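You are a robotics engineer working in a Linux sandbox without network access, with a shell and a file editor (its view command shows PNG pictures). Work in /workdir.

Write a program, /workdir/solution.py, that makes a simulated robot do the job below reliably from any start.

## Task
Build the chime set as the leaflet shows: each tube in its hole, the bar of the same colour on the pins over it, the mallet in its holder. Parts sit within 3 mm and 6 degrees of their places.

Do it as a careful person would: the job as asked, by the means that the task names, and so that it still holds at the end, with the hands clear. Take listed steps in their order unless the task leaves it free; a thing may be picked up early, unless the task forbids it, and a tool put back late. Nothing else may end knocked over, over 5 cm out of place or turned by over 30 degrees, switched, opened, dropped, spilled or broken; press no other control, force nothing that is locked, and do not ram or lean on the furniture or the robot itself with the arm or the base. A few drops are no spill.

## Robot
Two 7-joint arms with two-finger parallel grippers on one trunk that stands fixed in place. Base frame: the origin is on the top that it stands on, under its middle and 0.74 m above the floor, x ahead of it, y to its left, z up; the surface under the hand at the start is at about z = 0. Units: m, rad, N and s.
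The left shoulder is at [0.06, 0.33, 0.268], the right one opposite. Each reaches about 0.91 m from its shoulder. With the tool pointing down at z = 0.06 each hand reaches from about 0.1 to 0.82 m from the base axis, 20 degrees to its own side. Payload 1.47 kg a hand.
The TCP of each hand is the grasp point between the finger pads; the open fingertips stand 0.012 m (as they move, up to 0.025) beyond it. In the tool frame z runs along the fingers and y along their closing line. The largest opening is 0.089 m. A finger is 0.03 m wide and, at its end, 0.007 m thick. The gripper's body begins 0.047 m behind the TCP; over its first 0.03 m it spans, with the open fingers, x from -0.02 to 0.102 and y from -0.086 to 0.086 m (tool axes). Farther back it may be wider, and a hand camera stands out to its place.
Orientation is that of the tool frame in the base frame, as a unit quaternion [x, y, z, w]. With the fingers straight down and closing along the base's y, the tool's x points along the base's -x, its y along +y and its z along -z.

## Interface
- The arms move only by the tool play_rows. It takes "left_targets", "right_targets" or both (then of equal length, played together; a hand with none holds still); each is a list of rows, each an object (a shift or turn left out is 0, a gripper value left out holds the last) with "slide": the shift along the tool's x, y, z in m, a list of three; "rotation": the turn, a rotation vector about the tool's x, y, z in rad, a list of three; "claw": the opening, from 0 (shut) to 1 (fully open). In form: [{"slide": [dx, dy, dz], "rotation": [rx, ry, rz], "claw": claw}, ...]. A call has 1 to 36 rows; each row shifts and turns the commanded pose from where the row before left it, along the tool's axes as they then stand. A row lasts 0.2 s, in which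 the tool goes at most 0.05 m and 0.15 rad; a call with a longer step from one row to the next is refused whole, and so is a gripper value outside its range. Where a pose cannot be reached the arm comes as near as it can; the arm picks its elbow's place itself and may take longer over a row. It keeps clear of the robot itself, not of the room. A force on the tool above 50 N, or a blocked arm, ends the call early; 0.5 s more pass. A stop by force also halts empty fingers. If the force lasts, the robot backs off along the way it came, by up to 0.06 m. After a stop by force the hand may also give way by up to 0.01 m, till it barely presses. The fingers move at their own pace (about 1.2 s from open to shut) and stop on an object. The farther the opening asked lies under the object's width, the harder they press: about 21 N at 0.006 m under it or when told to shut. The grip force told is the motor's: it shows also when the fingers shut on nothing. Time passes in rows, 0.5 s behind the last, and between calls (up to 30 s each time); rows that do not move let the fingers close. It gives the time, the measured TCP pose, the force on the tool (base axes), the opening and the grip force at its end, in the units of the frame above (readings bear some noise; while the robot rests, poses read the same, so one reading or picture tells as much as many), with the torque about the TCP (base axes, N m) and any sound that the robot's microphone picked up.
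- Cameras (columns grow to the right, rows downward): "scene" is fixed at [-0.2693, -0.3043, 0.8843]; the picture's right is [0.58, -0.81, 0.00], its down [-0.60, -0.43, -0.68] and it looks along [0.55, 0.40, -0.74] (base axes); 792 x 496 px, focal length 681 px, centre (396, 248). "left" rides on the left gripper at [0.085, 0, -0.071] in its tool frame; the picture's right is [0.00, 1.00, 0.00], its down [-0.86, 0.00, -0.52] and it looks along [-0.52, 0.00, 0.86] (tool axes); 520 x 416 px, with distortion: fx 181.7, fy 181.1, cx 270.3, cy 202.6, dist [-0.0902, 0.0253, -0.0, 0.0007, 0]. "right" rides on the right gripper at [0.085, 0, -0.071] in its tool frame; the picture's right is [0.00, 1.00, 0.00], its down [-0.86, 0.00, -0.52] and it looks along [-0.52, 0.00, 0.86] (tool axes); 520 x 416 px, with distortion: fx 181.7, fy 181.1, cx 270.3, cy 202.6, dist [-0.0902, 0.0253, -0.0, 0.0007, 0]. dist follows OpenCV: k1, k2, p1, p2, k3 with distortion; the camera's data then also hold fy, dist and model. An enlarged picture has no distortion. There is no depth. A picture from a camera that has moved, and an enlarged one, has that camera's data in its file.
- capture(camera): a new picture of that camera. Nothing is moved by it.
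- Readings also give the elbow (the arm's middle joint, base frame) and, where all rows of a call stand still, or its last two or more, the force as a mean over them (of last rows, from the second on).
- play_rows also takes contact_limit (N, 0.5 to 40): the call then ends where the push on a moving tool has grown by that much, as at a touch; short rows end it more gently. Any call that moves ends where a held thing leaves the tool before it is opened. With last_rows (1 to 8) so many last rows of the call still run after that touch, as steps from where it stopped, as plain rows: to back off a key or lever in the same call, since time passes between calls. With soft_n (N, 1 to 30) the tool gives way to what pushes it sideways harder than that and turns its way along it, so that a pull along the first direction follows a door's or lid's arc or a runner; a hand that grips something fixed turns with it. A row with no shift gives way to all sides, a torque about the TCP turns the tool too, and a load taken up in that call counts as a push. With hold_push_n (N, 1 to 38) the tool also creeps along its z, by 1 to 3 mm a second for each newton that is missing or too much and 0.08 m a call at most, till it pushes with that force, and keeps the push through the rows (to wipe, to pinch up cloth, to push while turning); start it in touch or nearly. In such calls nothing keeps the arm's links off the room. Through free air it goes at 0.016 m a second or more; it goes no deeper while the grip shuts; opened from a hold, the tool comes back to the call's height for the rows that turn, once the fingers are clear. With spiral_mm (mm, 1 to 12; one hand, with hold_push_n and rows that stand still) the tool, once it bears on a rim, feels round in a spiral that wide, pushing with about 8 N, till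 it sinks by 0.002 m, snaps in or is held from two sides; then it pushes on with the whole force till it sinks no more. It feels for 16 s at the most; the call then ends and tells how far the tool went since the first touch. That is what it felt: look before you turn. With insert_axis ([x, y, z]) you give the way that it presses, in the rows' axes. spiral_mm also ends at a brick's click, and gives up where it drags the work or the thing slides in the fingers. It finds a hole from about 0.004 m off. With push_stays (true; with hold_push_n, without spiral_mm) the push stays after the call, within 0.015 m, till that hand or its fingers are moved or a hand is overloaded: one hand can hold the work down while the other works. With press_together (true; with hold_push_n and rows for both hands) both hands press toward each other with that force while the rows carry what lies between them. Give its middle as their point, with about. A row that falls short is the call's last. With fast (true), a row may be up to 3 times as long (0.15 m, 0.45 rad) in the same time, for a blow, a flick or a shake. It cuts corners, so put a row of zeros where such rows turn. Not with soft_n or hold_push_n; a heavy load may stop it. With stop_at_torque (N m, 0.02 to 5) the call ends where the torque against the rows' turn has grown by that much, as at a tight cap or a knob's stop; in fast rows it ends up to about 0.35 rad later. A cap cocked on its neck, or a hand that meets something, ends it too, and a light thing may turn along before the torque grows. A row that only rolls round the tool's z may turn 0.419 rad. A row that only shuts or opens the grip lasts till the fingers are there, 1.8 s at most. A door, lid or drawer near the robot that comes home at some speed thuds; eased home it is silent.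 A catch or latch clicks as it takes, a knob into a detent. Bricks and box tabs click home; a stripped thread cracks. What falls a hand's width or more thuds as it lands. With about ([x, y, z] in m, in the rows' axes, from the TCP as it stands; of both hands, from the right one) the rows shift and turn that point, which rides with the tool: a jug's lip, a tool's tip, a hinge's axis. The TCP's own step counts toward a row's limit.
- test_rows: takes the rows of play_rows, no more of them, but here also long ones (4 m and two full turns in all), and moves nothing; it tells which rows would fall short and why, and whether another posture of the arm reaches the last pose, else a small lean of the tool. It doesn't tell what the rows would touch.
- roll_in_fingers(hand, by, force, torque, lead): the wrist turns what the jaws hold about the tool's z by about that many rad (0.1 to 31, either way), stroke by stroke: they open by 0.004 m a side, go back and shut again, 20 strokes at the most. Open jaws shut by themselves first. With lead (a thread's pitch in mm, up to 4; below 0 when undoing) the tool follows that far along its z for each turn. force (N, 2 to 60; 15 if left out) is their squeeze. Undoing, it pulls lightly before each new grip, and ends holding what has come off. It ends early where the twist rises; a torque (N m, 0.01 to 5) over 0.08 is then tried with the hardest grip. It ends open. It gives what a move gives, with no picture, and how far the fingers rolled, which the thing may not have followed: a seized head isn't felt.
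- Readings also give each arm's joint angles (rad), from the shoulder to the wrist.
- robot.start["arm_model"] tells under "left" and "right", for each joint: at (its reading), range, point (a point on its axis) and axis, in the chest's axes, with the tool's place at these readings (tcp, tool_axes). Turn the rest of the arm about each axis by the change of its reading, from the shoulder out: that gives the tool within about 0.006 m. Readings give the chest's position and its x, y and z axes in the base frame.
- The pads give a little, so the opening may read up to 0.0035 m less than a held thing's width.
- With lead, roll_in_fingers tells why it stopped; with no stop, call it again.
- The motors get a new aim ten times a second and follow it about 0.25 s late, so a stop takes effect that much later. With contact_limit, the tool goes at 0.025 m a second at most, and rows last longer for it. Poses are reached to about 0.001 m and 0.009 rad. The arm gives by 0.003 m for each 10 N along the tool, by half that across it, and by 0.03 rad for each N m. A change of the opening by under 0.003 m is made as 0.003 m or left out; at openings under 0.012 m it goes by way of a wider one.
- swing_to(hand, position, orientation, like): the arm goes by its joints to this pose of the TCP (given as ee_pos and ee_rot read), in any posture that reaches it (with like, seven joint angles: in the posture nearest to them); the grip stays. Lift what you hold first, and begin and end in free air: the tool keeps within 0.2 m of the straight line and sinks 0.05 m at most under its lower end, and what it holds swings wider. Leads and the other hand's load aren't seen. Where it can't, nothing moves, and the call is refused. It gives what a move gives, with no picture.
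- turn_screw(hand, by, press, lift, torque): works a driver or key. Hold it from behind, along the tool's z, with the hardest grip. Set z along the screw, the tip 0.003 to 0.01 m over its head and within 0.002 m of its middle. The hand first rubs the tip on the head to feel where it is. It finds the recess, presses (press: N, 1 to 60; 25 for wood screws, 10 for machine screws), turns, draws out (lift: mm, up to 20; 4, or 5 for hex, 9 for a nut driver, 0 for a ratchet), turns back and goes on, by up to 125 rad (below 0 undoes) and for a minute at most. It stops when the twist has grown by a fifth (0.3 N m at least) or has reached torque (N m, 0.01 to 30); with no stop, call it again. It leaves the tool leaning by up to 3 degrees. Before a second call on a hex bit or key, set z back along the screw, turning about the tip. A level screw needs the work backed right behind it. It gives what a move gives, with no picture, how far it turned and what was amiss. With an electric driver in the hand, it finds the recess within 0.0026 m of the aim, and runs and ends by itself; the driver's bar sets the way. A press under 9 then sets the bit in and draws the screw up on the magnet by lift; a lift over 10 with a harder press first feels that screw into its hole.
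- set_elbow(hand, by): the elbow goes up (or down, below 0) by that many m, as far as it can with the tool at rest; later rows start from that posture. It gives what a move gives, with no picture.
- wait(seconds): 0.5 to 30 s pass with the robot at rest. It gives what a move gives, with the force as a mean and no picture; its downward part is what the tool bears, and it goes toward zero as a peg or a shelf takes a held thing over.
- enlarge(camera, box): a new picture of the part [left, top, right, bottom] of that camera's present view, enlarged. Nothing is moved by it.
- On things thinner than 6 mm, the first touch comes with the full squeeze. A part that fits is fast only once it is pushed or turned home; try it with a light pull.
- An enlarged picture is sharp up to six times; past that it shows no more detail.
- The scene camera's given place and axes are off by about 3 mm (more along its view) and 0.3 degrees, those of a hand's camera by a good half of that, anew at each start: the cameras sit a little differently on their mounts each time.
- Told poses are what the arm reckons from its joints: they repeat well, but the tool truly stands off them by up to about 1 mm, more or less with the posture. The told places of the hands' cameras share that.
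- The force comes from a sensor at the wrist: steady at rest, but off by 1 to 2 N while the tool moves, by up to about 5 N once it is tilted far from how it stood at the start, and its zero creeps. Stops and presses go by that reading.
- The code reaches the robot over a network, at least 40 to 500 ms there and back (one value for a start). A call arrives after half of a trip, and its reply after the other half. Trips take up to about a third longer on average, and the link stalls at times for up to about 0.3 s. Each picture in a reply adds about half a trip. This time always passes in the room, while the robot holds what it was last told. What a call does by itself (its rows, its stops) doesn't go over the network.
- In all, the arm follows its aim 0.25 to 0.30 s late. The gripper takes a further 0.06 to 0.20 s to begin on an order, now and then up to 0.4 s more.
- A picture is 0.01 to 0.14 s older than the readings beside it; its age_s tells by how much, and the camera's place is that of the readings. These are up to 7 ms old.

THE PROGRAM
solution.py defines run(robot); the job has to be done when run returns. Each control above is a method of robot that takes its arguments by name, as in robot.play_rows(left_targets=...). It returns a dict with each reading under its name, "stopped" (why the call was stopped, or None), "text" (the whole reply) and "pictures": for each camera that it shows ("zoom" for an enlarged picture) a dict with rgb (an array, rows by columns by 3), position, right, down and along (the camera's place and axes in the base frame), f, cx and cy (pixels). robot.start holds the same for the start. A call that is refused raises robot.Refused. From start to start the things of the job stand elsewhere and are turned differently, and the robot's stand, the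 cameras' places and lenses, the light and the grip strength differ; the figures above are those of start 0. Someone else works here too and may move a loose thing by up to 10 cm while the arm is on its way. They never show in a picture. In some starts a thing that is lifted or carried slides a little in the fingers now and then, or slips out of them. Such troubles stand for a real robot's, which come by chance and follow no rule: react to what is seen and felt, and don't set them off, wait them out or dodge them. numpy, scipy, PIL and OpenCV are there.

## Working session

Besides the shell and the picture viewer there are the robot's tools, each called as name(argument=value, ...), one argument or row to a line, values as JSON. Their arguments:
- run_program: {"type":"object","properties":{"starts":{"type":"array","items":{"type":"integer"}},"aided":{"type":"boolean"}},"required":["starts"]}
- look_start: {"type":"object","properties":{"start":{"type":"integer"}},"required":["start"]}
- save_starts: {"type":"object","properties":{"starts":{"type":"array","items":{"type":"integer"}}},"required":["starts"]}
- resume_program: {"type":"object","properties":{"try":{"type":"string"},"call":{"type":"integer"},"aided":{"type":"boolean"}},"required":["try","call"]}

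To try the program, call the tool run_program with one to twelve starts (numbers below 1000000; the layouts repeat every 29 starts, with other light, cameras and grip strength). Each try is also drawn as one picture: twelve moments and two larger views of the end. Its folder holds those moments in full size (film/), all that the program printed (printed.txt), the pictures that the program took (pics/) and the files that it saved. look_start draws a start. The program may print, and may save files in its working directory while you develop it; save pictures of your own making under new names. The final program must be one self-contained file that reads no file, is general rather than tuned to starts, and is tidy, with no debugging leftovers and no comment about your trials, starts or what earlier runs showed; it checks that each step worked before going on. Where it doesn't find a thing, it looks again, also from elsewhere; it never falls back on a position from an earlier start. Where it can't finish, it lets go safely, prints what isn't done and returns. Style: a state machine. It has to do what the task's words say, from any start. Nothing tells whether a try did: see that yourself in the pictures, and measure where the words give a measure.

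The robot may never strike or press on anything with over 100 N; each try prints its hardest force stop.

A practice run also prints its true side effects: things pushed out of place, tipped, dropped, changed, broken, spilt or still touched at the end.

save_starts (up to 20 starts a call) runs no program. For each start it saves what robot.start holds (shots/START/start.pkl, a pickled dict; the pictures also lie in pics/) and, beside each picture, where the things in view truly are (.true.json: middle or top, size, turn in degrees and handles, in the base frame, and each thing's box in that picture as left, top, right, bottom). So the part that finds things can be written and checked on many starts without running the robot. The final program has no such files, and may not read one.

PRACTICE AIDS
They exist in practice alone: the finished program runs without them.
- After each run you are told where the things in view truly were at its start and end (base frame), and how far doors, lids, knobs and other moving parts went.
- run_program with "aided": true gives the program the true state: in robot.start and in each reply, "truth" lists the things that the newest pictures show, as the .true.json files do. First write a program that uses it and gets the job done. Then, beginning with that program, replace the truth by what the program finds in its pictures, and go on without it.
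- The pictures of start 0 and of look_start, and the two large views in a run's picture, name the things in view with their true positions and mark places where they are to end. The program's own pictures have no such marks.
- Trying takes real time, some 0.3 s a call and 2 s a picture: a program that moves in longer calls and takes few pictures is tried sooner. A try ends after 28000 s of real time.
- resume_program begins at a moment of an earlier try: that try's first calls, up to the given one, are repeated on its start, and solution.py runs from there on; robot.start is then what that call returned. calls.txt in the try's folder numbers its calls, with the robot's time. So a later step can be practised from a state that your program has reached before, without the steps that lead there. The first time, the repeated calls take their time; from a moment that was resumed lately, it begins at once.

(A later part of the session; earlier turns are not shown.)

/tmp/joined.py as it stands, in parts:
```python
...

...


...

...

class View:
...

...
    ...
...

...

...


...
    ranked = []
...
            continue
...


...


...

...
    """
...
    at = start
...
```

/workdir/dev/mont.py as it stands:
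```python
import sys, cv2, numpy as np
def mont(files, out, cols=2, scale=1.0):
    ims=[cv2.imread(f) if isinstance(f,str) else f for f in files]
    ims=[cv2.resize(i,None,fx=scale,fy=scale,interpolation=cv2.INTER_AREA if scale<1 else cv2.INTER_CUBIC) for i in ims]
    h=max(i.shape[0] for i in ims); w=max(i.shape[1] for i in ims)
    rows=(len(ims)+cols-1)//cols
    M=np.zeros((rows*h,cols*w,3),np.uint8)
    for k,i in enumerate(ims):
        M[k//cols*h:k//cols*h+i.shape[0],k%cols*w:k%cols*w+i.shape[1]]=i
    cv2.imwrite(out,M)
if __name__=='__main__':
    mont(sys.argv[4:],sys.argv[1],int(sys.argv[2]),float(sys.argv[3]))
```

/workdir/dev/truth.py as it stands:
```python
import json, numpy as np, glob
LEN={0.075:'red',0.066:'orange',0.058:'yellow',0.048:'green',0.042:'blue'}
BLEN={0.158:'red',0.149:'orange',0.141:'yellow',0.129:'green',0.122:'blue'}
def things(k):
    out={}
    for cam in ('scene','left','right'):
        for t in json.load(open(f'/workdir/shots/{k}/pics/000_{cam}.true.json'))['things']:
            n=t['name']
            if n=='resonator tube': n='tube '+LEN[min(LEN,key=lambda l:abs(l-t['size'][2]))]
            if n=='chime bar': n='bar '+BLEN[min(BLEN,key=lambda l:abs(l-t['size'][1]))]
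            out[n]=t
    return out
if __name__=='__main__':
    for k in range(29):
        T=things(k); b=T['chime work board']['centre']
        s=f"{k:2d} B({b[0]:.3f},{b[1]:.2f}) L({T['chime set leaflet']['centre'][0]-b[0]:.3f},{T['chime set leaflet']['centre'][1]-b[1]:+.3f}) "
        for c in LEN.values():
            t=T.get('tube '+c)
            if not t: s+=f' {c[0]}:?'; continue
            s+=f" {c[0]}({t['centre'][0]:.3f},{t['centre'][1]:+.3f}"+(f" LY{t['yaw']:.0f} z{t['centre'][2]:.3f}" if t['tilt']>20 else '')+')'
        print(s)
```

View /workdir/view/m1.png

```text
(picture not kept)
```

```bash
mkdir -p /workdir/src; cd /workdir; cat > src/a_geometry.py <<'EOF'
"""Builds the chime set: tubes into their holes, bars onto the pins, mallet into its holder.

Lengths are in millimetres and angles in radians; poses are 4x4 matrices in the base frame.
Things are found by fitting their outlines to the pictures of the hand cameras. Moves are
checked against a model of the room and by the robot's own row test before they are played.
"""
import itertools
from collections import namedtuple

import cv2
import numpy as np
from scipy.spatial.transform import Rotation

# ---------------------------------------------------------------- the kit

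Note = namedtuple("Note", "colour hue hue_spread tube_length bar_length pin_span hole_y")
NOTES = (
    Note("red", 3, 14, 75, 158, 43.7, 90),
    Note("orange", 27, 11, 66, 149, 41.25, 45),
    Note("yellow", 51, 14, 58, 141, 38.9, 0),
    Note("green", 130, 45, 48, 129, 35.7, -45),
    Note("blue", 222, 30, 42, 122, 33.7, -90),
)
WOOD_HUE = (32, 16)
BOARD_TOP, RACK_TOP, DECK_TOP = 12, 22, 87
HOLE_RADIUS, POST_RADIUS, POST_HEIGHT, PIN_TOP = 13.2, 6.3, 17, 29
HOLDER, HOLDER_RADIUS, HOLDER_DEPTH = np.array([50.0, -149, 4]), 4.7, 34
COLLAR_RADIUS, COLLAR_HEIGHT, BORE_RADIUS, TUBE_RADIUS = 14.8, 11, 10.5, 12.4
BAR_WIDTH, BAR_HEIGHT, BAR_HOLE_RADIUS = 26, 5, 2.75
BALL_RADIUS, SHAFT_RADIUS, SHAFT_LENGTH = 12, 4, 165

# ---------------------------------------------------------------- geometry

X, Y, Z = np.eye(3)
DOWN = np.diag([-1.0, 1.0, -1.0])


def unit(v):
    return v / np.maximum(np.linalg.norm(v, axis=-1, keepdims=True), 1e-9)


def turn(vector):
    return Rotation.from_rotvec(vector).as_matrix()


def turn_vector(matrix):
    return Rotation.from_matrix(matrix).as_rotvec()


def turn_between(a, b):
    """The least turn that takes direction a to direction b."""
    normal = np.cross(a, b)
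    return turn(unit(normal) * np.arctan2(np.linalg.norm(normal), a @ b))


def heading(angle):
    return np.array([np.cos(angle), np.sin(angle), 0.0])


def pose(position, rotation=np.eye(3)):
    matrix = np.eye(4)
    matrix[:3, :3], matrix[:3, 3] = rotation, position
    return matrix


def shifted(matrix, shift):
    return pose(matrix[:3, 3] + shift, matrix[:3, :3])


def inverse(matrix):
    return pose(-matrix[:3, 3] @ matrix[:3, :3], matrix[:3, :3].T)


def apply(matrix, points):
    return np.asarray(points, float) @ matrix[:3, :3].T + matrix[:3, 3]


def distance(a, b):
    return np.linalg.norm(a[:3, 3] - b[:3, 3])


def grid(step, reach_x, reach_y, reach_z=0):
    """Points in a box about the origin."""
    axes = [np.arange(-(r // step), r // step + 1) * step for r in (reach_x, reach_y, reach_z)]
    return np.stack(np.meshgrid(*axes, indexing="ij"), -1).reshape(-1, 3).astype(float)


Solid = namedtuple("Solid", "pose half round")


def box(x, y, z):
    """A box, given by its three ranges."""
    ranges = np.sort(np.array([x, y, z], float))
    return Solid(pose(ranges.mean(1)), np.diff(ranges)[:, 0] / 2, False)


def cylinder(x, y, radius, z):
    return box((x - radius, x + radius), (y - radius, y + radius), z)._replace(round=True)


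def rod(start, end, radius):
    start, end = np.array(start, float), np.array(end, float)
    half = np.array([radius, radius, np.linalg.norm(end - start) / 2])
    return Solid(pose((start + end) / 2, turn_between(Z, unit(end - start))), half, True)


def placed(matrix, solids, grow=0):
    return [Solid(matrix @ s.pose, s.half + grow, s.round) for s in solids]


def balls(solids, least=3.5):
    """Balls (x, y, z, radius) that fill the solids."""
    rows = []
    for solid in solids:
        radius = max(solid.half[0] if solid.round else solid.half.min(), least)
        spans = np.maximum(solid.half - radius, 0)
        axes = [np.linspace(-s, s, int(np.ceil(1.5 * s / radius)) + 1) for s in spans]
        rows += [[*apply(solid.pose, point), radius] for point in itertools.product(*axes)]
    return np.array(rows).reshape(-1, 4)


def clearance(spheres, solids, horizon=30):
    """The least gap between each ball and the solids, up to the horizon."""
    flat = spheres.reshape(-1, 4)
    gaps = np.full(len(flat), float(horizon))
    low = (flat[:, :3] - flat[:, 3:]).min(0) - horizon
    high = (flat[:, :3] + flat[:, 3:]).max(0) + horizon
    for solid in solids:
        centre, rotation = solid.pose[:3, 3], solid.pose[:3, :3]
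        extent = np.abs(rotation) @ solid.half
        if (centre + extent < low).any() or (centre - extent > high).any():
            continue
        x, y, z = np.abs(rotation.T @ (flat[:, :3] - centre).T)
        if solid.round:
            x = y = np.hypot(x, y) - solid.half[0]
            across = np.maximum(x, 0)
        else:
            x, y = x - solid.half[0], y - solid.half[1]
            across = np.hypot(np.maximum(x, 0), np.maximum(y, 0))
        z = z - solid.half[2]
        depth = np.minimum(np.maximum(np.maximum(x, y), z), 0)
        gaps = np.minimum(gaps, np.hypot(across, np.maximum(z, 0)) + depth - flat[:, 3])
    return gaps.reshape(spheres.shape[:-1])


def hidden(eye, points, solids):
    """Which points have a solid between them and the eye."""
    covered = np.zeros(len(points), bool)
    for solid in solids:
        half, rotation = solid.half - 0.4, solid.pose[:3, :3]
        origin = (eye - solid.pose[:3, 3]) @ rotation
        rays = (points - eye) @ rotation + 1e-9
        a, b = (-half - origin) / rays, (half - origin) / rays
        enter, leave = np.minimum(a, b).max(1), np.maximum(a, b).min(1)
        if solid.round:
            square = (rays[:, :2] ** 2).sum(1)
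            middle = -(rays[:, :2] @ origin[:2]) / square
            chord = np.sqrt(np.maximum(middle ** 2 - (origin[:2] @ origin[:2] - half[0] ** 2) / square, 0))
            enter, leave = np.maximum(enter, middle - chord), np.minimum(leave, middle + chord)
        covered |= (enter < leave) & (enter < 1) & (enter > 0)
    return covered


EOF
cat > src/b_things.py <<'EOF'
# ---------------------------------------------------------------- things and their outlines

# An edge point is a row: place, tangent, outward direction, and what tells inside from outside.
ANY, DARK, BRIGHT, TINT = range(4)


def arc(centre, radius, start, end, count, kind, outward=0):
    angles = start + (np.arange(count) + 0.5) / count * (end - start)
    radial = np.stack([np.cos(angles), np.sin(angles), np.zeros(count)], 1)
    tangent = radial[:, [1, 0, 2]] * (-1, 1, 0)
    return np.column_stack([centre + radius * radial, tangent, radial + outward * Z, np.full(count, kind)])


def circle(centre, radius, count, kind):
    return arc(np.array(centre, float), radius, 0, 2 * np.pi, count, kind)


def line(start, end, outward, count, kind):
    start, end = np.array(start, float), np.array(end, float)
    points = start + np.outer((np.arange(count) + 0.5) / count, end - start)
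    return np.column_stack([points, np.tile([*unit(end - start), *outward, kind], (count, 1))])


def cylinder_outline(x, y, radius, low, high, eye, count, kind):
    """The silhouette of a cylinder along z: the two sides, the high end and the low end."""
    facing = np.arctan2(eye[1] - y, eye[0] - x)
    spread = np.arccos(radius / max(np.hypot(eye[0] - x, eye[1] - y), radius))
    edges = []
    for side in (1, -1):
        outward = heading(facing + side * spread)
        foot = np.array([x, y, 0]) + radius * outward
        steps = int(np.clip(count * (high - low) / (3 * radius), 2, 1.5 * count))
        edges.append(line(foot + low * Z, foot + high * Z, outward, steps, kind)[:steps if spread else 0])
    for z, sense in ((high, 1), (low, -1)):
        end = facing + (2 * np.pi - spread if sense * (eye[2] - z) > 0 else -spread)
        steps = int(count * abs(end - facing - spread) / np.pi)
        edges.append(arc(np.array([x, y, z]), radius, facing + spread, end, steps, kind, sense))
    return edges


def ball_outline(centre, radius, eye, count, kind):
    sight = eye - centre
    share = radius / np.linalg.norm(sight)
    edges = circle(share * radius * Z, radius * np.sqrt(1 - share ** 2), count, kind)
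    return moved_edges(pose(centre, turn_between(Z, unit(sight))), edges)


def box_outline(half_x, half_y, height, eye, spacing, kind):
    """The silhouette of a flat box whose top is at z = 0."""
    edges = []
    for outward, along, reach, span in ((X, Y, half_x, half_y), (Y, X, half_y, half_x)):
        for normal in (outward, -outward):
            middle = normal * reach - Z * (height if eye @ normal > reach else 0)
            count = max(int(2 * span / spacing), 6)
            edges.append(line(middle - along * (span - 2), middle + along * (span - 2), normal, count, kind))
    return edges


def moved_edges(matrix, edges):
    rotation = matrix[:3, :3].T
    return np.column_stack([apply(matrix, edges[:, :3]), edges[:, 3:6] @ rotation,
                            edges[:, 6:9] @ rotation, edges[:, 9]])


class Thing:
    """Something with a body of solids and an outline, both in its own axes."""
    hue = WOOD_HUE
    body = ()
    pose = None

    def solids(self, grow=0):
        return [] if self.pose is None else placed(self.pose, self.body, grow)


class Frame(Thing):
    """Origin: the middle hole, on the deck."""
    name = "frame"

    def __init__(self):
        self.posts = [(side * note.pin_span, note.hole_y) for note in NOTES for side in (1, -1)]
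        self.body = [box((-68, 68), (-126, 126), (-12, 0)),
                     box((-68, 68), (124, 137), (-75, 8)), box((-68, 68), (-137, -124), (-75, 8)),
                     box((36, 64), (-161, -137), (-36, HOLDER[2]))]
        for x, y in self.posts:
            self.body += [cylinder(x, y, POST_RADIUS, (0, POST_HEIGHT)), cylinder(x, y, 2.4, (0, PIN_TOP))]

    def outline(self, eye):
        edges = [circle((0, note.hole_y, 0), HOLE_RADIUS, 20, DARK) for note in NOTES]
        for x, y in self.posts:
            edges += cylinder_outline(x, y, POST_RADIUS, 0, POST_HEIGHT, eye, 5, DARK)
        return edges + [circle(HOLDER, HOLDER_RADIUS, 20, DARK)]


class Tube(Thing):
    """Origin: the middle of the collar's top; z points from the foot to the collar."""

    def __init__(self, note):
        self.name, self.hue = note.colour + " tube", (note.hue, note.hue_spread)
        self.length = note.tube_length
        self.body = [cylinder(0, 0, COLLAR_RADIUS, (-COLLAR_HEIGHT, 0)),
                     cylinder(0, 0, TUBE_RADIUS, (-self.length, -COLLAR_HEIGHT))]
        self.seat = pose((0, note.hole_y, COLLAR_HEIGHT))

    def outline(self, eye):
        edges = cylinder_outline(0, 0, COLLAR_RADIUS, -COLLAR_HEIGHT, 0, eye, 20, TINT)
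        side, other, _, foot = cylinder_outline(0, 0, TUBE_RADIUS, -self.length, -COLLAR_HEIGHT, eye, 12, ANY)
        edges += [side, other, foot]
        if unit(eye)[2] > 0.25:
            edges.append(circle((0, 0, 0), BORE_RADIUS, 28, DARK))
        return edges


class Bar(Thing):
    """Origin: the middle of the top; x runs along the bar."""

    def __init__(self, note):
        self.name, self.hue = note.colour + " bar", (note.hue, note.hue_spread)
        self.length, self.pin_span = note.bar_length, note.pin_span
        self.body = [box((-self.length / 2, self.length / 2), (-BAR_WIDTH / 2, BAR_WIDTH / 2), (-BAR_HEIGHT, 0))]
        self.seat = pose((0, note.hole_y, POST_HEIGHT + BAR_HEIGHT))

    def outline(self, eye):
        edges = box_outline(self.length / 2, BAR_WIDTH / 2, BAR_HEIGHT, eye, 5, TINT)
        return edges + [circle((side * self.pin_span, 0, 0), BAR_HOLE_RADIUS, 12, ANY) for side in (1, -1)]


class Mallet(Thing):
    """Origin: the middle of the ball; z points from the shaft's foot to the ball."""
    name = "mallet"
    length = SHAFT_LENGTH
    body = [cylinder(0, 0, BALL_RADIUS, (-BALL_RADIUS, BALL_RADIUS)), cylinder(0, 0, SHAFT_RADIUS, (-length, 0))]
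    seat = pose(HOLDER + Z * (length - HOLDER_DEPTH))

    def outline(self, eye):
        side, other, _, foot = cylinder_outline(0, 0, SHAFT_RADIUS, -self.length, -BALL_RADIUS, eye, 16, ANY)
        return [ball_outline(np.zeros(3), BALL_RADIUS, eye, 32, ANY), side, other, foot]


def fingertip(gap):
    """How far the fingertips stand beyond the TCP at this opening."""
    return np.sqrt(55 ** 2 - (gap / 2 - 9) ** 2) - 29.7


def hand_body(gap):
    """The gripper in its tool frame: pads, finger backs, knuckles, housing and camera."""
    tip, inner = fingertip(gap), gap / 2
    knuckle = np.array([0, 44 + 0.34 * gap, tip - 60 - 0.2 * gap])
    solids = [box((-22, 22), (-50, 50), (-47, -95)), box((-31, 31), (-55, 55), (-70, -135)),
              box((-40, 40), (-50, 50), (-100, -200)), box((72, 111), (-16, 16), (-61, -98)),
              rod((30, 0, -124), (84, 0, -86), 12)]
    for side in (1, -1):
        mirror = np.array([1, side, 1])
        solids += [box((-15, 15), (side * inner, side * (inner + 7)), (tip - 39, tip)),
                   box((-8, 8), (side * (inner + 4), side * (inner + 15)), (tip - 50, tip - 9)),
                   rod(mirror * (0, inner + 10, tip - 34), mirror * (knuckle + (0, 8, -8)), 13),
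                   rod(mirror * (knuckle + (0, 2, 8)), mirror * (0, 30, -90), 14)]
    return solids


EOF
cat > src/c_vision.py <<'EOF'
# ---------------------------------------------------------------- pictures

Match = namedtuple("Match", "pose quality seen")


class View:
    """A picture with its camera; bias is the camera's true place less its told one, in its own axes."""

    def __init__(self, picture, bias=np.zeros(3), blinds=()):
        self.axes = Rotation.from_matrix(np.array([picture[k] for k in ("right", "down", "along")]).T).as_matrix()
        self.eye = 1000 * np.array(picture["position"]) + self.axes @ bias
        self.focal = np.array([picture["f"], picture.get("fy", picture["f"])])
        self.centre = np.array([picture["cx"], picture["cy"]]) - 0.5
        self.distortion = picture.get("dist", (0, 0))[:2]
        self.rgb = cv2.GaussianBlur(np.asarray(picture["rgb"], np.float32), (0, 0), 0.8)
        self.size = np.array(self.rgb.shape[1::-1])
        self.blinds = list(blinds)
        self.layers = {}

    def project(self, points):
        local = (points - self.eye) @ self.axes
        flat = np.clip(local[..., :2] / np.maximum(local[..., 2:], 1), -3, 3)
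        square = (flat ** 2).sum(-1, keepdims=True)
        return flat * (1 + square * (self.distortion[0] + square * self.distortion[1])) * self.focal + self.centre

    def shows(self, points, border=3):
        pixels = self.project(points)
        return ((pixels > border) & (pixels < self.size - 1 - border)).all(-1)

    def sample(self, points, hue):
        """Red, green, blue and the strength of the hue at these points."""
        if hue not in self.layers:
            hsv = cv2.cvtColor(self.rgb, cv2.COLOR_RGB2HSV)
            off = ((hsv[..., 0] - hue[0] + 180) % 360 - 180) / hue[1]
            tint = hsv[..., 1] * hsv[..., 2] / (hsv[..., 2] + 20) * np.exp(-off ** 2)
            self.layers[hue] = np.dstack([self.rgb, tint])
        pixels = self.project(points).astype(np.float32)
        return cv2.remap(self.layers[hue], pixels, None, cv2.INTER_LINEAR, borderMode=cv2.BORDER_REPLICATE)

    def edges(self, thing, at, others):
        """The thing's visible edge points at a pose, with their normals across the line of sight."""
        edges = moved_edges(at, np.vstack(thing.outline(apply(inverse(at), self.eye))))
        covered = hidden(self.eye, edges[:, :3], placed(at, thing.body) + self.blinds + others)
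        edges = edges[~covered & self.shows(edges[:, :3])]
        normals = unit(np.cross(edges[:, 3:6], edges[:, :3] - self.eye))
        normals *= np.sign((normals * edges[:, 6:9]).sum(1, keepdims=True))
        return edges[:, :3], normals, edges[:, 9].astype(int)

    def pixel_size(self, points):
        return np.linalg.norm(points - self.eye, axis=-1) / self.focal[0]


def contrast(inside, outside, kinds):
    """The colour step across edges, and how well (-1 to 1) it is of the kind expected."""
    change = outside - inside
    step = np.sqrt((change[..., :3] ** 2).sum(-1))
    level = (inside[..., :3] + outside[..., :3]).sum(-1) / 6 + 25
    lighter = change[..., :3].sum(-1) / level
    fits = np.choose(kinds[:, None], [step / level / 0.35, lighter / 0.7, -lighter / 0.7, -change[..., 3] / 0.17])
    return step, np.clip(fits, -1, 1)


def seek(view, thing, poses, shifts, probe, others=(), keep=3):
    """The poses, each moved by its best shift, at which the outline meets most contrast."""
    ranked = []
    for at in poses:
        points, normals, kinds = view.edges(thing, at, list(others))
        if len(points) < 12:
            continue
        across = (probe * normals)[:, None]
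        points = points[:, None] + shifts
        _, fits = contrast(view.sample(points - across, thing.hue), view.sample(points + across, thing.hue), kinds)
        weights = np.where(kinds == ANY, 0.5, 1)
        scores = weights @ (fits * view.shows(points)) / (weights.sum() + 10)
        ranked.append((scores.max(), shifted(at, shifts[scores.argmax()])))
    return [at for _, at in sorted(ranked, key=lambda entry: -entry[0])[:keep]]


def find_edges(view, hue, points, normals, kinds, reach):
    """How far along its normal each edge point finds its edge, and how surely."""
    pitch = np.maximum(reach / 10, 0.6 * view.pixel_size(points))
    steps = np.arange(-13, 14)
    profile = view.sample(points[:, None] + (normals * pitch[:, None])[:, None] * steps[:, None], hue)
    pairs = (profile[:, 1:] + profile[:, :-1]) / 2
    step, fits = contrast(pairs[:, :-3], pairs[:, 3:], kinds)
    before, peak, after = step[:, :-2], step[:, 1:-1], step[:, 2:]
    sure = np.where((peak >= before) & (peak > after) & (peak > 5), np.maximum(fits[:, 1:-1], 0), 0)
    offsets = (steps[3:-3] + 0.5 * (before - after) / np.minimum(before - 2 * peak + after, -1e-6)) * pitch[:, None]
    offsets = np.where(sure > 0, offsets, 0)
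    width = np.maximum(reach, 3 * pitch)[:, None]
    best = (sure * peak ** 0.3 * np.exp(-(offsets / width) ** 2)).argmax(1)
    rows = np.arange(len(points))
    return offsets[rows, best], sure[rows, best]


def fit(view, thing, start, spread, reach, others=(), axes=np.eye(3)):
    """Draws the outline onto the picture's edges, from a pose that is right to about reach.

    spread tells how far the pose may stray from start: three shifts and three turns (degrees) in axes.
    """
    scale = np.kron(np.eye(2), axes.T) / np.r_[spread[:3], np.radians(spread[3:])][:, None]
    prior = scale.T @ scale
    at = start
    for share in (1, 0.7, 0.5, 0.3, 0.2, 0.1, 0.1):
        points, normals, kinds = view.edges(thing, at, list(others))
        if len(points) < 12:
            return Match(start, 0.0, 0)
        offsets, sure = find_edges(view, thing.hue, points, normals, kinds, max(share * reach, 0.8))
        noise = 0.1 + 0.5 * view.pixel_size(points)
        slopes = np.hstack([normals, np.cross(points - at[:3, 3], normals)])
        stray = np.r_[at[:3, 3] - start[:3, 3], turn_vector(at[:3, :3] @ start[:3, :3].T)]
        change = np.zeros(6)
        for softness in (0.5, 0.25, 0.12, 0.06, 0.03):
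            misses = (offsets - slopes @ change) / (noise + softness * share * reach)
            weights = sure / (1 + misses ** 2) ** 1.5 / (2 * noise) ** 2
            change = np.linalg.solve(slopes.T @ (weights[:, None] * slopes) + prior,
                                     slopes.T @ (weights * offsets) - prior @ stray)
        at = pose(at[:3, 3] + change[:3], turn(change[3:]) @ at[:3, :3])
    agree = np.minimum(2 * sure, 1) * (np.abs(offsets - slopes @ change) < 2.5 * noise)
    weights = np.where(kinds == ANY, 0.5, 1)
    return Match(at, weights @ agree / (weights.sum() + 3), len(points))


EOF
cat > dev/lib.py <<'EOF'
import sys, json, glob, os, time
sys.path.insert(0,'/workdir/dev')
_src=''.join(open(f).read() for f in sorted(glob.glob('/workdir/src/[a-y]_*.py')))
open('/tmp/joined.py','w').write(_src)
exec(compile(_src,'/tmp/joined.py','exec'))
from mont import mont
np.set_printoptions(precision=2,suppress=True,linewidth=170)
def load(path):
    d=json.load(open(path.replace('.png','.json')))
    d['rgb']=cv2.imread(path)[:,:,::-1].copy()
    return d
CAM=np.array([85,0,-71.])
CAMAX=np.array([[0,1,0],[-0.8553,0,-0.5182],[-0.5182,0,0.8553]]).T
def tool_of(v):
    R=v.axes@CAMAX.T
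    return pose(v.eye-R@CAM,R)
def draw(v,items,scale=1.5,others=()):
    im=cv2.resize(np.clip(v.rgb,0,255).astype(np.uint8)[:,:,::-1],None,fx=scale,fy=scale,interpolation=cv2.INTER_CUBIC)
    for th,at in items:
        P,N,K=v.edges(th,at,list(others))
        for p,k in zip(v.project(P),K):
            cv2.circle(im,tuple(np.round(((p+.5)*scale-.5)*16).astype(int).tolist()),20,[(255,255,0),(0,255,0),(255,0,0),(255,0,255)][k],-1,cv2.LINE_AA,4)
    return im
def show(at): return f'{at[:3,3]} z{at[:3,2]*57.3} x{at[:3,0]*57.3}'
EOF
cat > dev/v1.py <<'EOF'
from lib import *
P='runs/007_start0/pics/%03d_zoom.png'
ims=[]
def go(k,th,at,spread,gap,reach=6):
    v=View(load(P%k)); T=tool_of(v); v.blinds=placed(T,hand_body(gap),1.5)
    if at is None: return
    if callable(at): at=at(T)
    t=time.time()
    m=fit(v,th,at,np.array(spread),reach); print(k,th.name,show(m.pose),round(m.quality,2),m.seen,'tool',apply(inverse(T),m.pose[:3,3]),round(time.time()-t,3))
    ims.append(draw(v,[(th,m.pose)])); return m
red=Tube(NOTES[0]); F=[10,10,10,10,10,10]
go(6,red,pose((208,-71,87)),F,89)
go(12,red,pose((208,-71,87)),F,53)
go(23,red,lambda T:pose(apply(T,(0,0,15))),F,29)
go(30,red,pose((285,279,98)),F,44)
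go(49,Frame(),pose((285,189,87)),[3,3,3,.3,.3,.3],24)
go(48,Mallet(),lambda T:pose(apply(T,(0,0,8))),F,24)
go(74,Bar(NOTES[0]),lambda T:pose(apply(T,(0,0,18))),F,26)
go(59,Bar(NOTES[0]),pose((285,457,27)),F,36)
go(35,Mallet(),pose((340,-170,177)),F,89)
mont(ims,'view/m1.png',3,0.8)
EOF
python3 dev/v1.py
```

```text
6 red tube [203.26 -71.96  90.13] z[-1.9   0.19 57.27] x[57.27  0.    1.9 ] 0.94 113 tool [ 4.55 -2.04 50.27] 0.044
12 red tube [202.92 -71.78  88.63] z[-2.3   0.12 57.25] x[57.25  0.    2.3 ] 0.92 115 tool [ 4.31 -2.14 12.38] 0.032
23 red tube [280.03 278.36 186.93] z[-2.05 -0.06 57.26] x[57.26 -0.    2.05] 0.84 102 tool [ 4.11 -2.28 12.52] 0.032
30 red tube [280.87 277.48 101.96] z[-0.4 -0.  57.3] x[57.3  0.   0.4] 0.75 111 tool [ 3.32 -2.97 97.29] 0.026
49 frame [283.24 186.32  85.02] z[ 0.03 -0.05 57.3 ] x[57.3  -0.07 -0.03] 0.87 20 tool [ 51.53 146.29 203.95] 0.051
48 mallet [335.6   38.75 278.73] z[ 0.88 -0.13 57.29] x[57.29  0.   -0.88] 0.79 62 tool [-1.29 -2.37 11.2 ] 0.024
74 red bar [288.51 280.66 134.72] z[-0.66 -0.32 57.3 ] x[57.3   0.22  0.66] 0.94 76 tool [-3.72  0.9  19.86] 0.02
59 red bar [288.29 458.75  25.34] z[ 0.12 -0.29 57.3 ] x[57.3   0.16 -0.12] 0.96 92 tool [-4.19  1.17 74.81] 0.026
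35 mallet [ 339.89 -171.1   173.37] z[-0.08  0.14 57.3 ] x[57.3   0.    0.08] 0.61 65 tool [-0.89 -2.52 66.28] 0.028
```

View /workdir/view/m1.png

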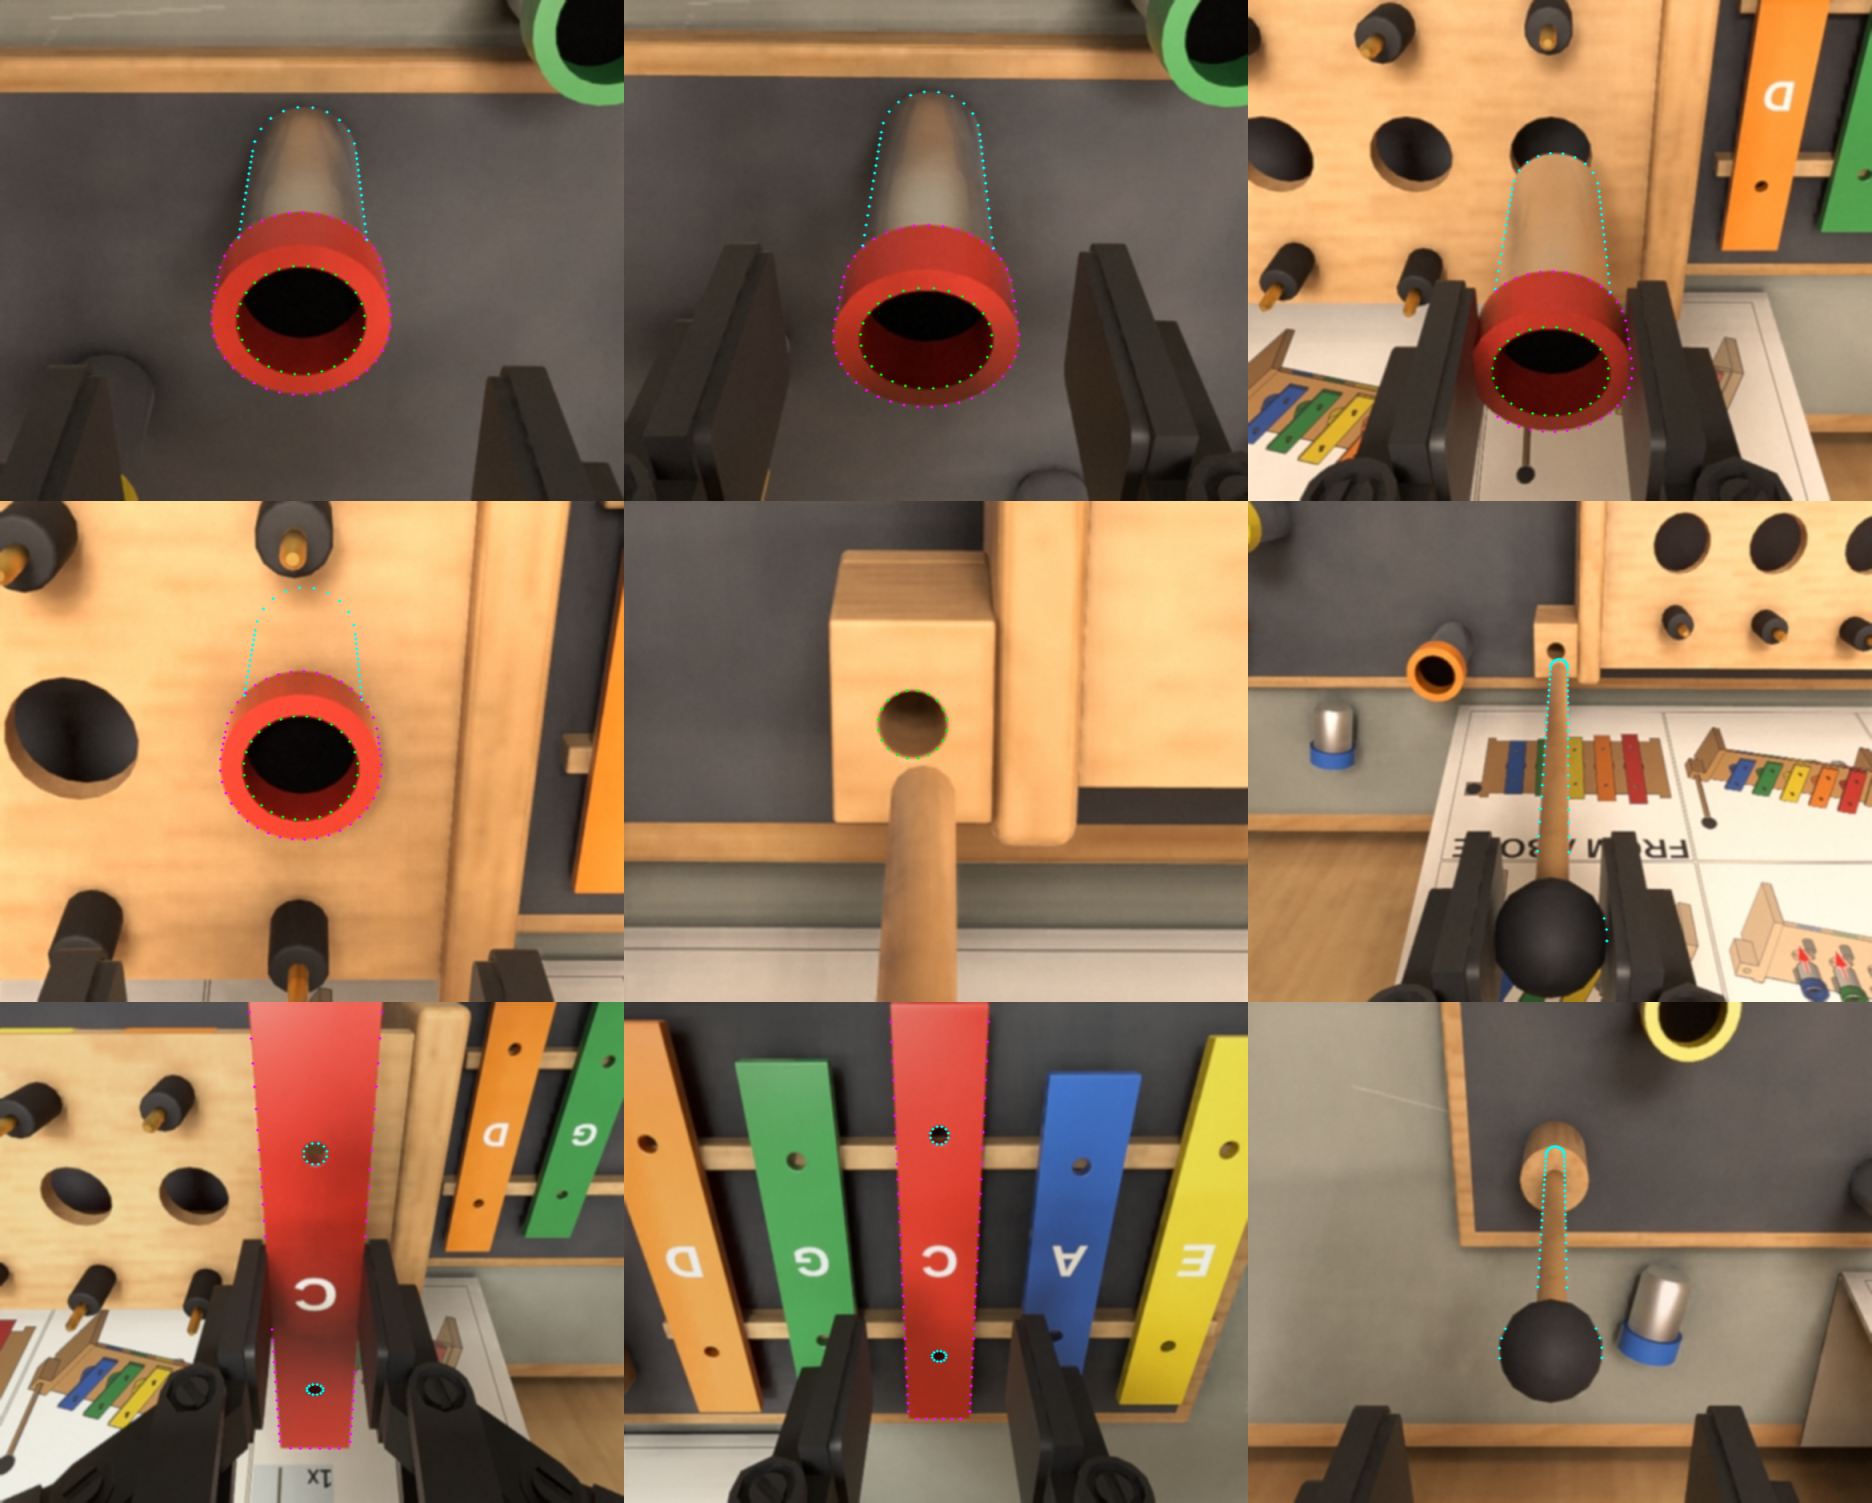

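```bash
cd /workdir; cat > /tmp/q.py <<'EOF'
import sys; sys.path.insert(0,'dev')
from truth import *
import pickle
for k in range(29):
    T=things(k); b=np.array(T['chime work board']['centre']); st=pickle.load(open(f'shots/{k}/start.pkl','rb'))
    d=T.get('sliding door'); L=T['chime set leaflet']
    print(k, 'door',np.round(np.array(d['centre'])-b,3) if d else None, np.round(np.array(d['handles'][0])-b,3) if d else None,'leaf',L['yaw'],L['tilt'],L['size'],'L',st['left_ee_pos'],'R',st['right_ee_pos'],st['chest position'], [n for n in T if n.split()[0] not in('tube','bar','chime','sliding')])
print(st['left_joint angles'],st['arm_model']['left']['range'],st['arm_model']['right']['range'])
print(st.keys())
EOF
python3 /tmp/q.py
```

```text
0 door [ 0.255 -0.011  0.275] [ 0.2   -0.46   0.259] leaf -90.0 0 [0.42, 0.11, 0.297] L [0.3841, 0.0765, 0.3855] R [0.3787, -0.2657, 0.3429] [-0.0, 0.0, 0.268] []
1 door [ 0.255 -0.011  0.275] [ 0.2   -0.46   0.259] leaf -90.0 0 [0.42, 0.11, 0.297] L [0.3904, -0.0259, 0.3321] R [0.327, -0.3303, 0.3569] [-0.0001, -0.0, 0.268] []
2 door [ 0.255 -0.011  0.275] [ 0.2   -0.46   0.259] leaf -90.0 0 [0.42, 0.11, 0.297] L [0.3192, 0.031, 0.4045] R [0.3269, -0.3301, 0.3572] [-0.0002, 0.0001, 0.2677] []
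3 door [ 0.255 -0.011  0.275] [ 0.2   -0.46   0.259] leaf -90.0 0 [0.42, 0.11, 0.297] L [0.3916, -0.012, 0.3239] R [0.3271, -0.3299, 0.3566] [-0.0001, 0.0, 0.268] []
4 door [ 0.255 -0.011  0.275] [ 0.2   -0.46   0.259] leaf -90.0 0 [0.42, 0.11, 0.297] L [0.3684, 0.1335, 0.3178] R [0.4022, -0.2288, 0.3348] [-0.0, -0.0001, 0.2681] []
5 door [ 0.255 -0.011  0.275] [ 0.2   -0.46   0.259] leaf -90.0 0 [0.42, 0.11, 0.297] L [0.4623, 0.0218, 0.3756] R [0.4057, -0.3582, 0.3274] [0.0, -0.0001, 0.2681] []
6 door [ 0.255 -0.011  0.275] [ 0.2   -0.46   0.259] leaf -90.0 0 [0.42, 0.11, 0.297] L [0.3897, 0.0401, 0.3085] R [0.3595, -0.2915, 0.3622] [-0.0001, 0.0001, 0.268] []
7 door [ 0.255 -0.011  0.275] [ 0.2   -0.46   0.259] leaf -90.0 0 [0.42, 0.11, 0.297] L [0.3842, 0.0751, 0.3411] R [0.3598, -0.2917, 0.3164] [0.0001, 0.0001, 0.2679] []
8 door [ 0.255 -0.011  0.275] [ 0.2   -0.46   0.259] leaf -90.0 0 [0.42, 0.11, 0.297] L [0.3176, 0.042, 0.3779] R [0.3781, -0.2671, 0.358] [0.0001, 0.0, 0.2679] []
9 door [ 0.255 -0.011  0.275] [ 0.2   -0.46   0.259] leaf -90.0 0 [0.42, 0.11, 0.297] L [0.3824, 0.088, 0.3904] R [0.3519, -0.3005, 0.3755] [0.0001, -0.0001, 0.2679] []
10 door [ 0.255 -0.011  0.275] [ 0.2   -0.46   0.259] leaf -90.0 0 [0.42, 0.11, 0.297] L [0.4627, 0.0071, 0.3149] R [0.4102, -0.4928, 0.3902] [-0.0, -0.0001, 0.2681] []
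11 door [ 0.255 -0.011  0.275] [ 0.2   -0.46   0.259] leaf -90.0 0 [0.42, 0.11, 0.297] L [0.4613, -0.0316, 0.3364] R [0.3885, -0.5207, 0.3021] [0.0002, 0.0001, 0.268] []
12 door [ 0.255 -0.011  0.275] [ 0.2   -0.46   0.259] leaf -90.0 0 [0.42, 0.11, 0.297] L [0.3914, -0.0047, 0.3794] R [0.3021, -0.3504, 0.3092] [-0.0, 0.0001, 0.268] []
13 door [ 0.255 -0.011  0.275] [ 0.2   -0.46   0.259] leaf -90.0 0 [0.42, 0.11, 0.297] L [0.3173, 0.043, 0.4056] R [0.3922, -0.3984, 0.395] [-0.0, 0.0001, 0.2681] []
14 door [ 0.255 -0.011  0.275] [ 0.2   -0.46   0.259] leaf -90.0 0 [0.42, 0.11, 0.297] L [0.4629, -0.0112, 0.3379] R [0.3768, -0.3937, 0.3523] [0.0002, -0.0001, 0.2682] []
15 door [ 0.255 -0.011  0.275] [ 0.2   -0.46   0.259] leaf -90.0 0 [0.42, 0.11, 0.297] L [0.3907, 0.0257, 0.2961] R [0.3538, -0.2974, 0.3332] [0.0001, -0.0001, 0.2681] []
16 door [ 0.255 -0.011  0.275] [ 0.2   -0.46   0.259] leaf -90.0 0 [0.42, 0.11, 0.297] L [0.3894, -0.0401, 0.3272] R [0.3711, -0.4228, 0.2981] [0.0001, 0.0, 0.268] []
17 door [ 0.255 -0.011  0.275] [ 0.2   -0.46   0.259] leaf -90.0 0 [0.42, 0.11, 0.297] L [0.4623, 0.0209, 0.3478] R [0.3913, -0.3755, 0.2959] [0.0001, -0.0001, 0.268] []
18 door [ 0.255 -0.011  0.275] [ 0.2   -0.46   0.259] leaf -90.0 0 [0.42, 0.11, 0.297] L [0.3846, 0.0765, 0.3073] R [0.346, -0.184, 0.3918] [-0.0001, 0.0, 0.268] []
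19 door [ 0.255 -0.011  0.275] [ 0.2   -0.46   0.259] leaf -90.0 0 [0.42, 0.11, 0.297] L [0.4626, 0.0196, 0.3592] R [0.3596, -0.2927, 0.3543] [-0.0002, -0.0001, 0.268] []
20 door [ 0.255 -0.011  0.275] [ 0.2   -0.46   0.259] leaf -90.0 0 [0.42, 0.11, 0.297] L [0.4561, 0.0794, 0.3662] R [0.363, -0.2874, 0.3192] [0.0001, -0.0001, 0.268] []
21 door [ 0.255 -0.011  0.275] [ 0.2   -0.46   0.259] leaf -90.0 0 [0.42, 0.11, 0.297] L [0.4622, 0.0201, 0.3887] R [0.4081, -0.3436, 0.2994] [-0.0, -0.0001, 0.268] []
22 door [ 0.255 -0.011  0.275] [ 0.2   -0.46   0.259] leaf -90.0 0 [0.42, 0.11, 0.297] L [0.3897, -0.0265, 0.3003] R [0.3538, -0.2982, 0.3974] [0.0, -0.0, 0.2679] []
23 door [ 0.255 -0.011  0.275] [ 0.2   -0.46   0.259] leaf -90.0 0 [0.42, 0.11, 0.297] L [0.3172, 0.0444, 0.3863] R [0.345, -0.3085, 0.3992] [-0.0001, -0.0001, 0.2679] []
24 door [ 0.255 -0.011  0.275] [ 0.2   -0.46   0.259] leaf -90.0 0 [0.42, 0.11, 0.297] L [0.3914, -0.015, 0.3938] R [0.3272, -0.3303, 0.3568] [-0.0, -0.0, 0.2681] []
25 door [ 0.255 -0.011  0.275] [ 0.2   -0.46   0.259] leaf -90.0 0 [0.42, 0.11, 0.297] L [0.388, 0.0546, 0.3267] R [0.3575, -0.2934, 0.3988] [-0.0, 0.0, 0.2681] []
26 door [ 0.255 -0.011  0.275] [ 0.2   -0.46   0.259] leaf -90.0 0 [0.42, 0.11, 0.297] L [0.3173, -0.0443, 0.4016] R [0.327, -0.3298, 0.3572] [0.0001, -0.0, 0.2681] []
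27 door [ 0.255 -0.011  0.275] [ 0.2   -0.46   0.259] leaf -90.0 0 [0.42, 0.11, 0.297] L [0.3176, 0.0411, 0.4044] R [0.3519, -0.4017, 0.3462] [-0.0001, -0.0001, 0.2682] []
28 door [ 0.255 -0.011  0.275] [ 0.2   -0.46   0.259] leaf -90.0 0 [0.42, 0.11, 0.297] L [0.3816, 0.0873, 0.3467] R [0.3363, -0.2014, 0.3909] [-0.0001, 0.0, 0.2679] []
[0.834, -0.26, -0.161, 1.967, -0.042, 1.429, -2.457] [[-3.05433, 3.05433], [-2.02458, 2.05949], [-3.05433, 3.05433], [-0.05236, 3.15905], [-3.05433, 3.05433], [-1.65806, 3.10669], [-3.05433, 3.05433]] [[-3.05433, 3.05433], [-2.02458, 2.05949], [-3.05433, 3.05433], [-0.05236, 3.15905], [-3.05433, 3.05433], [-1.65806, 3.10669], [-3.05433, 3.05433]]
dict_keys(['stopped', 'text', 'time_s', 'left_ee_pos', 'left_ee_rot', 'left_contact_force', 'left_wrist_torque', 'left_finger_gap', 'left_grip_force', 'left_joint angles', 'left_elbow', 'right_ee_pos', 'right_ee_rot', 'right_contact_force', 'right_wrist_torque', 'right_finger_gap', 'right_grip_force', 'right_joint angles', 'right_elbow', 'chest position', 'chest axes', 'pictures', 'arm_model'])
```

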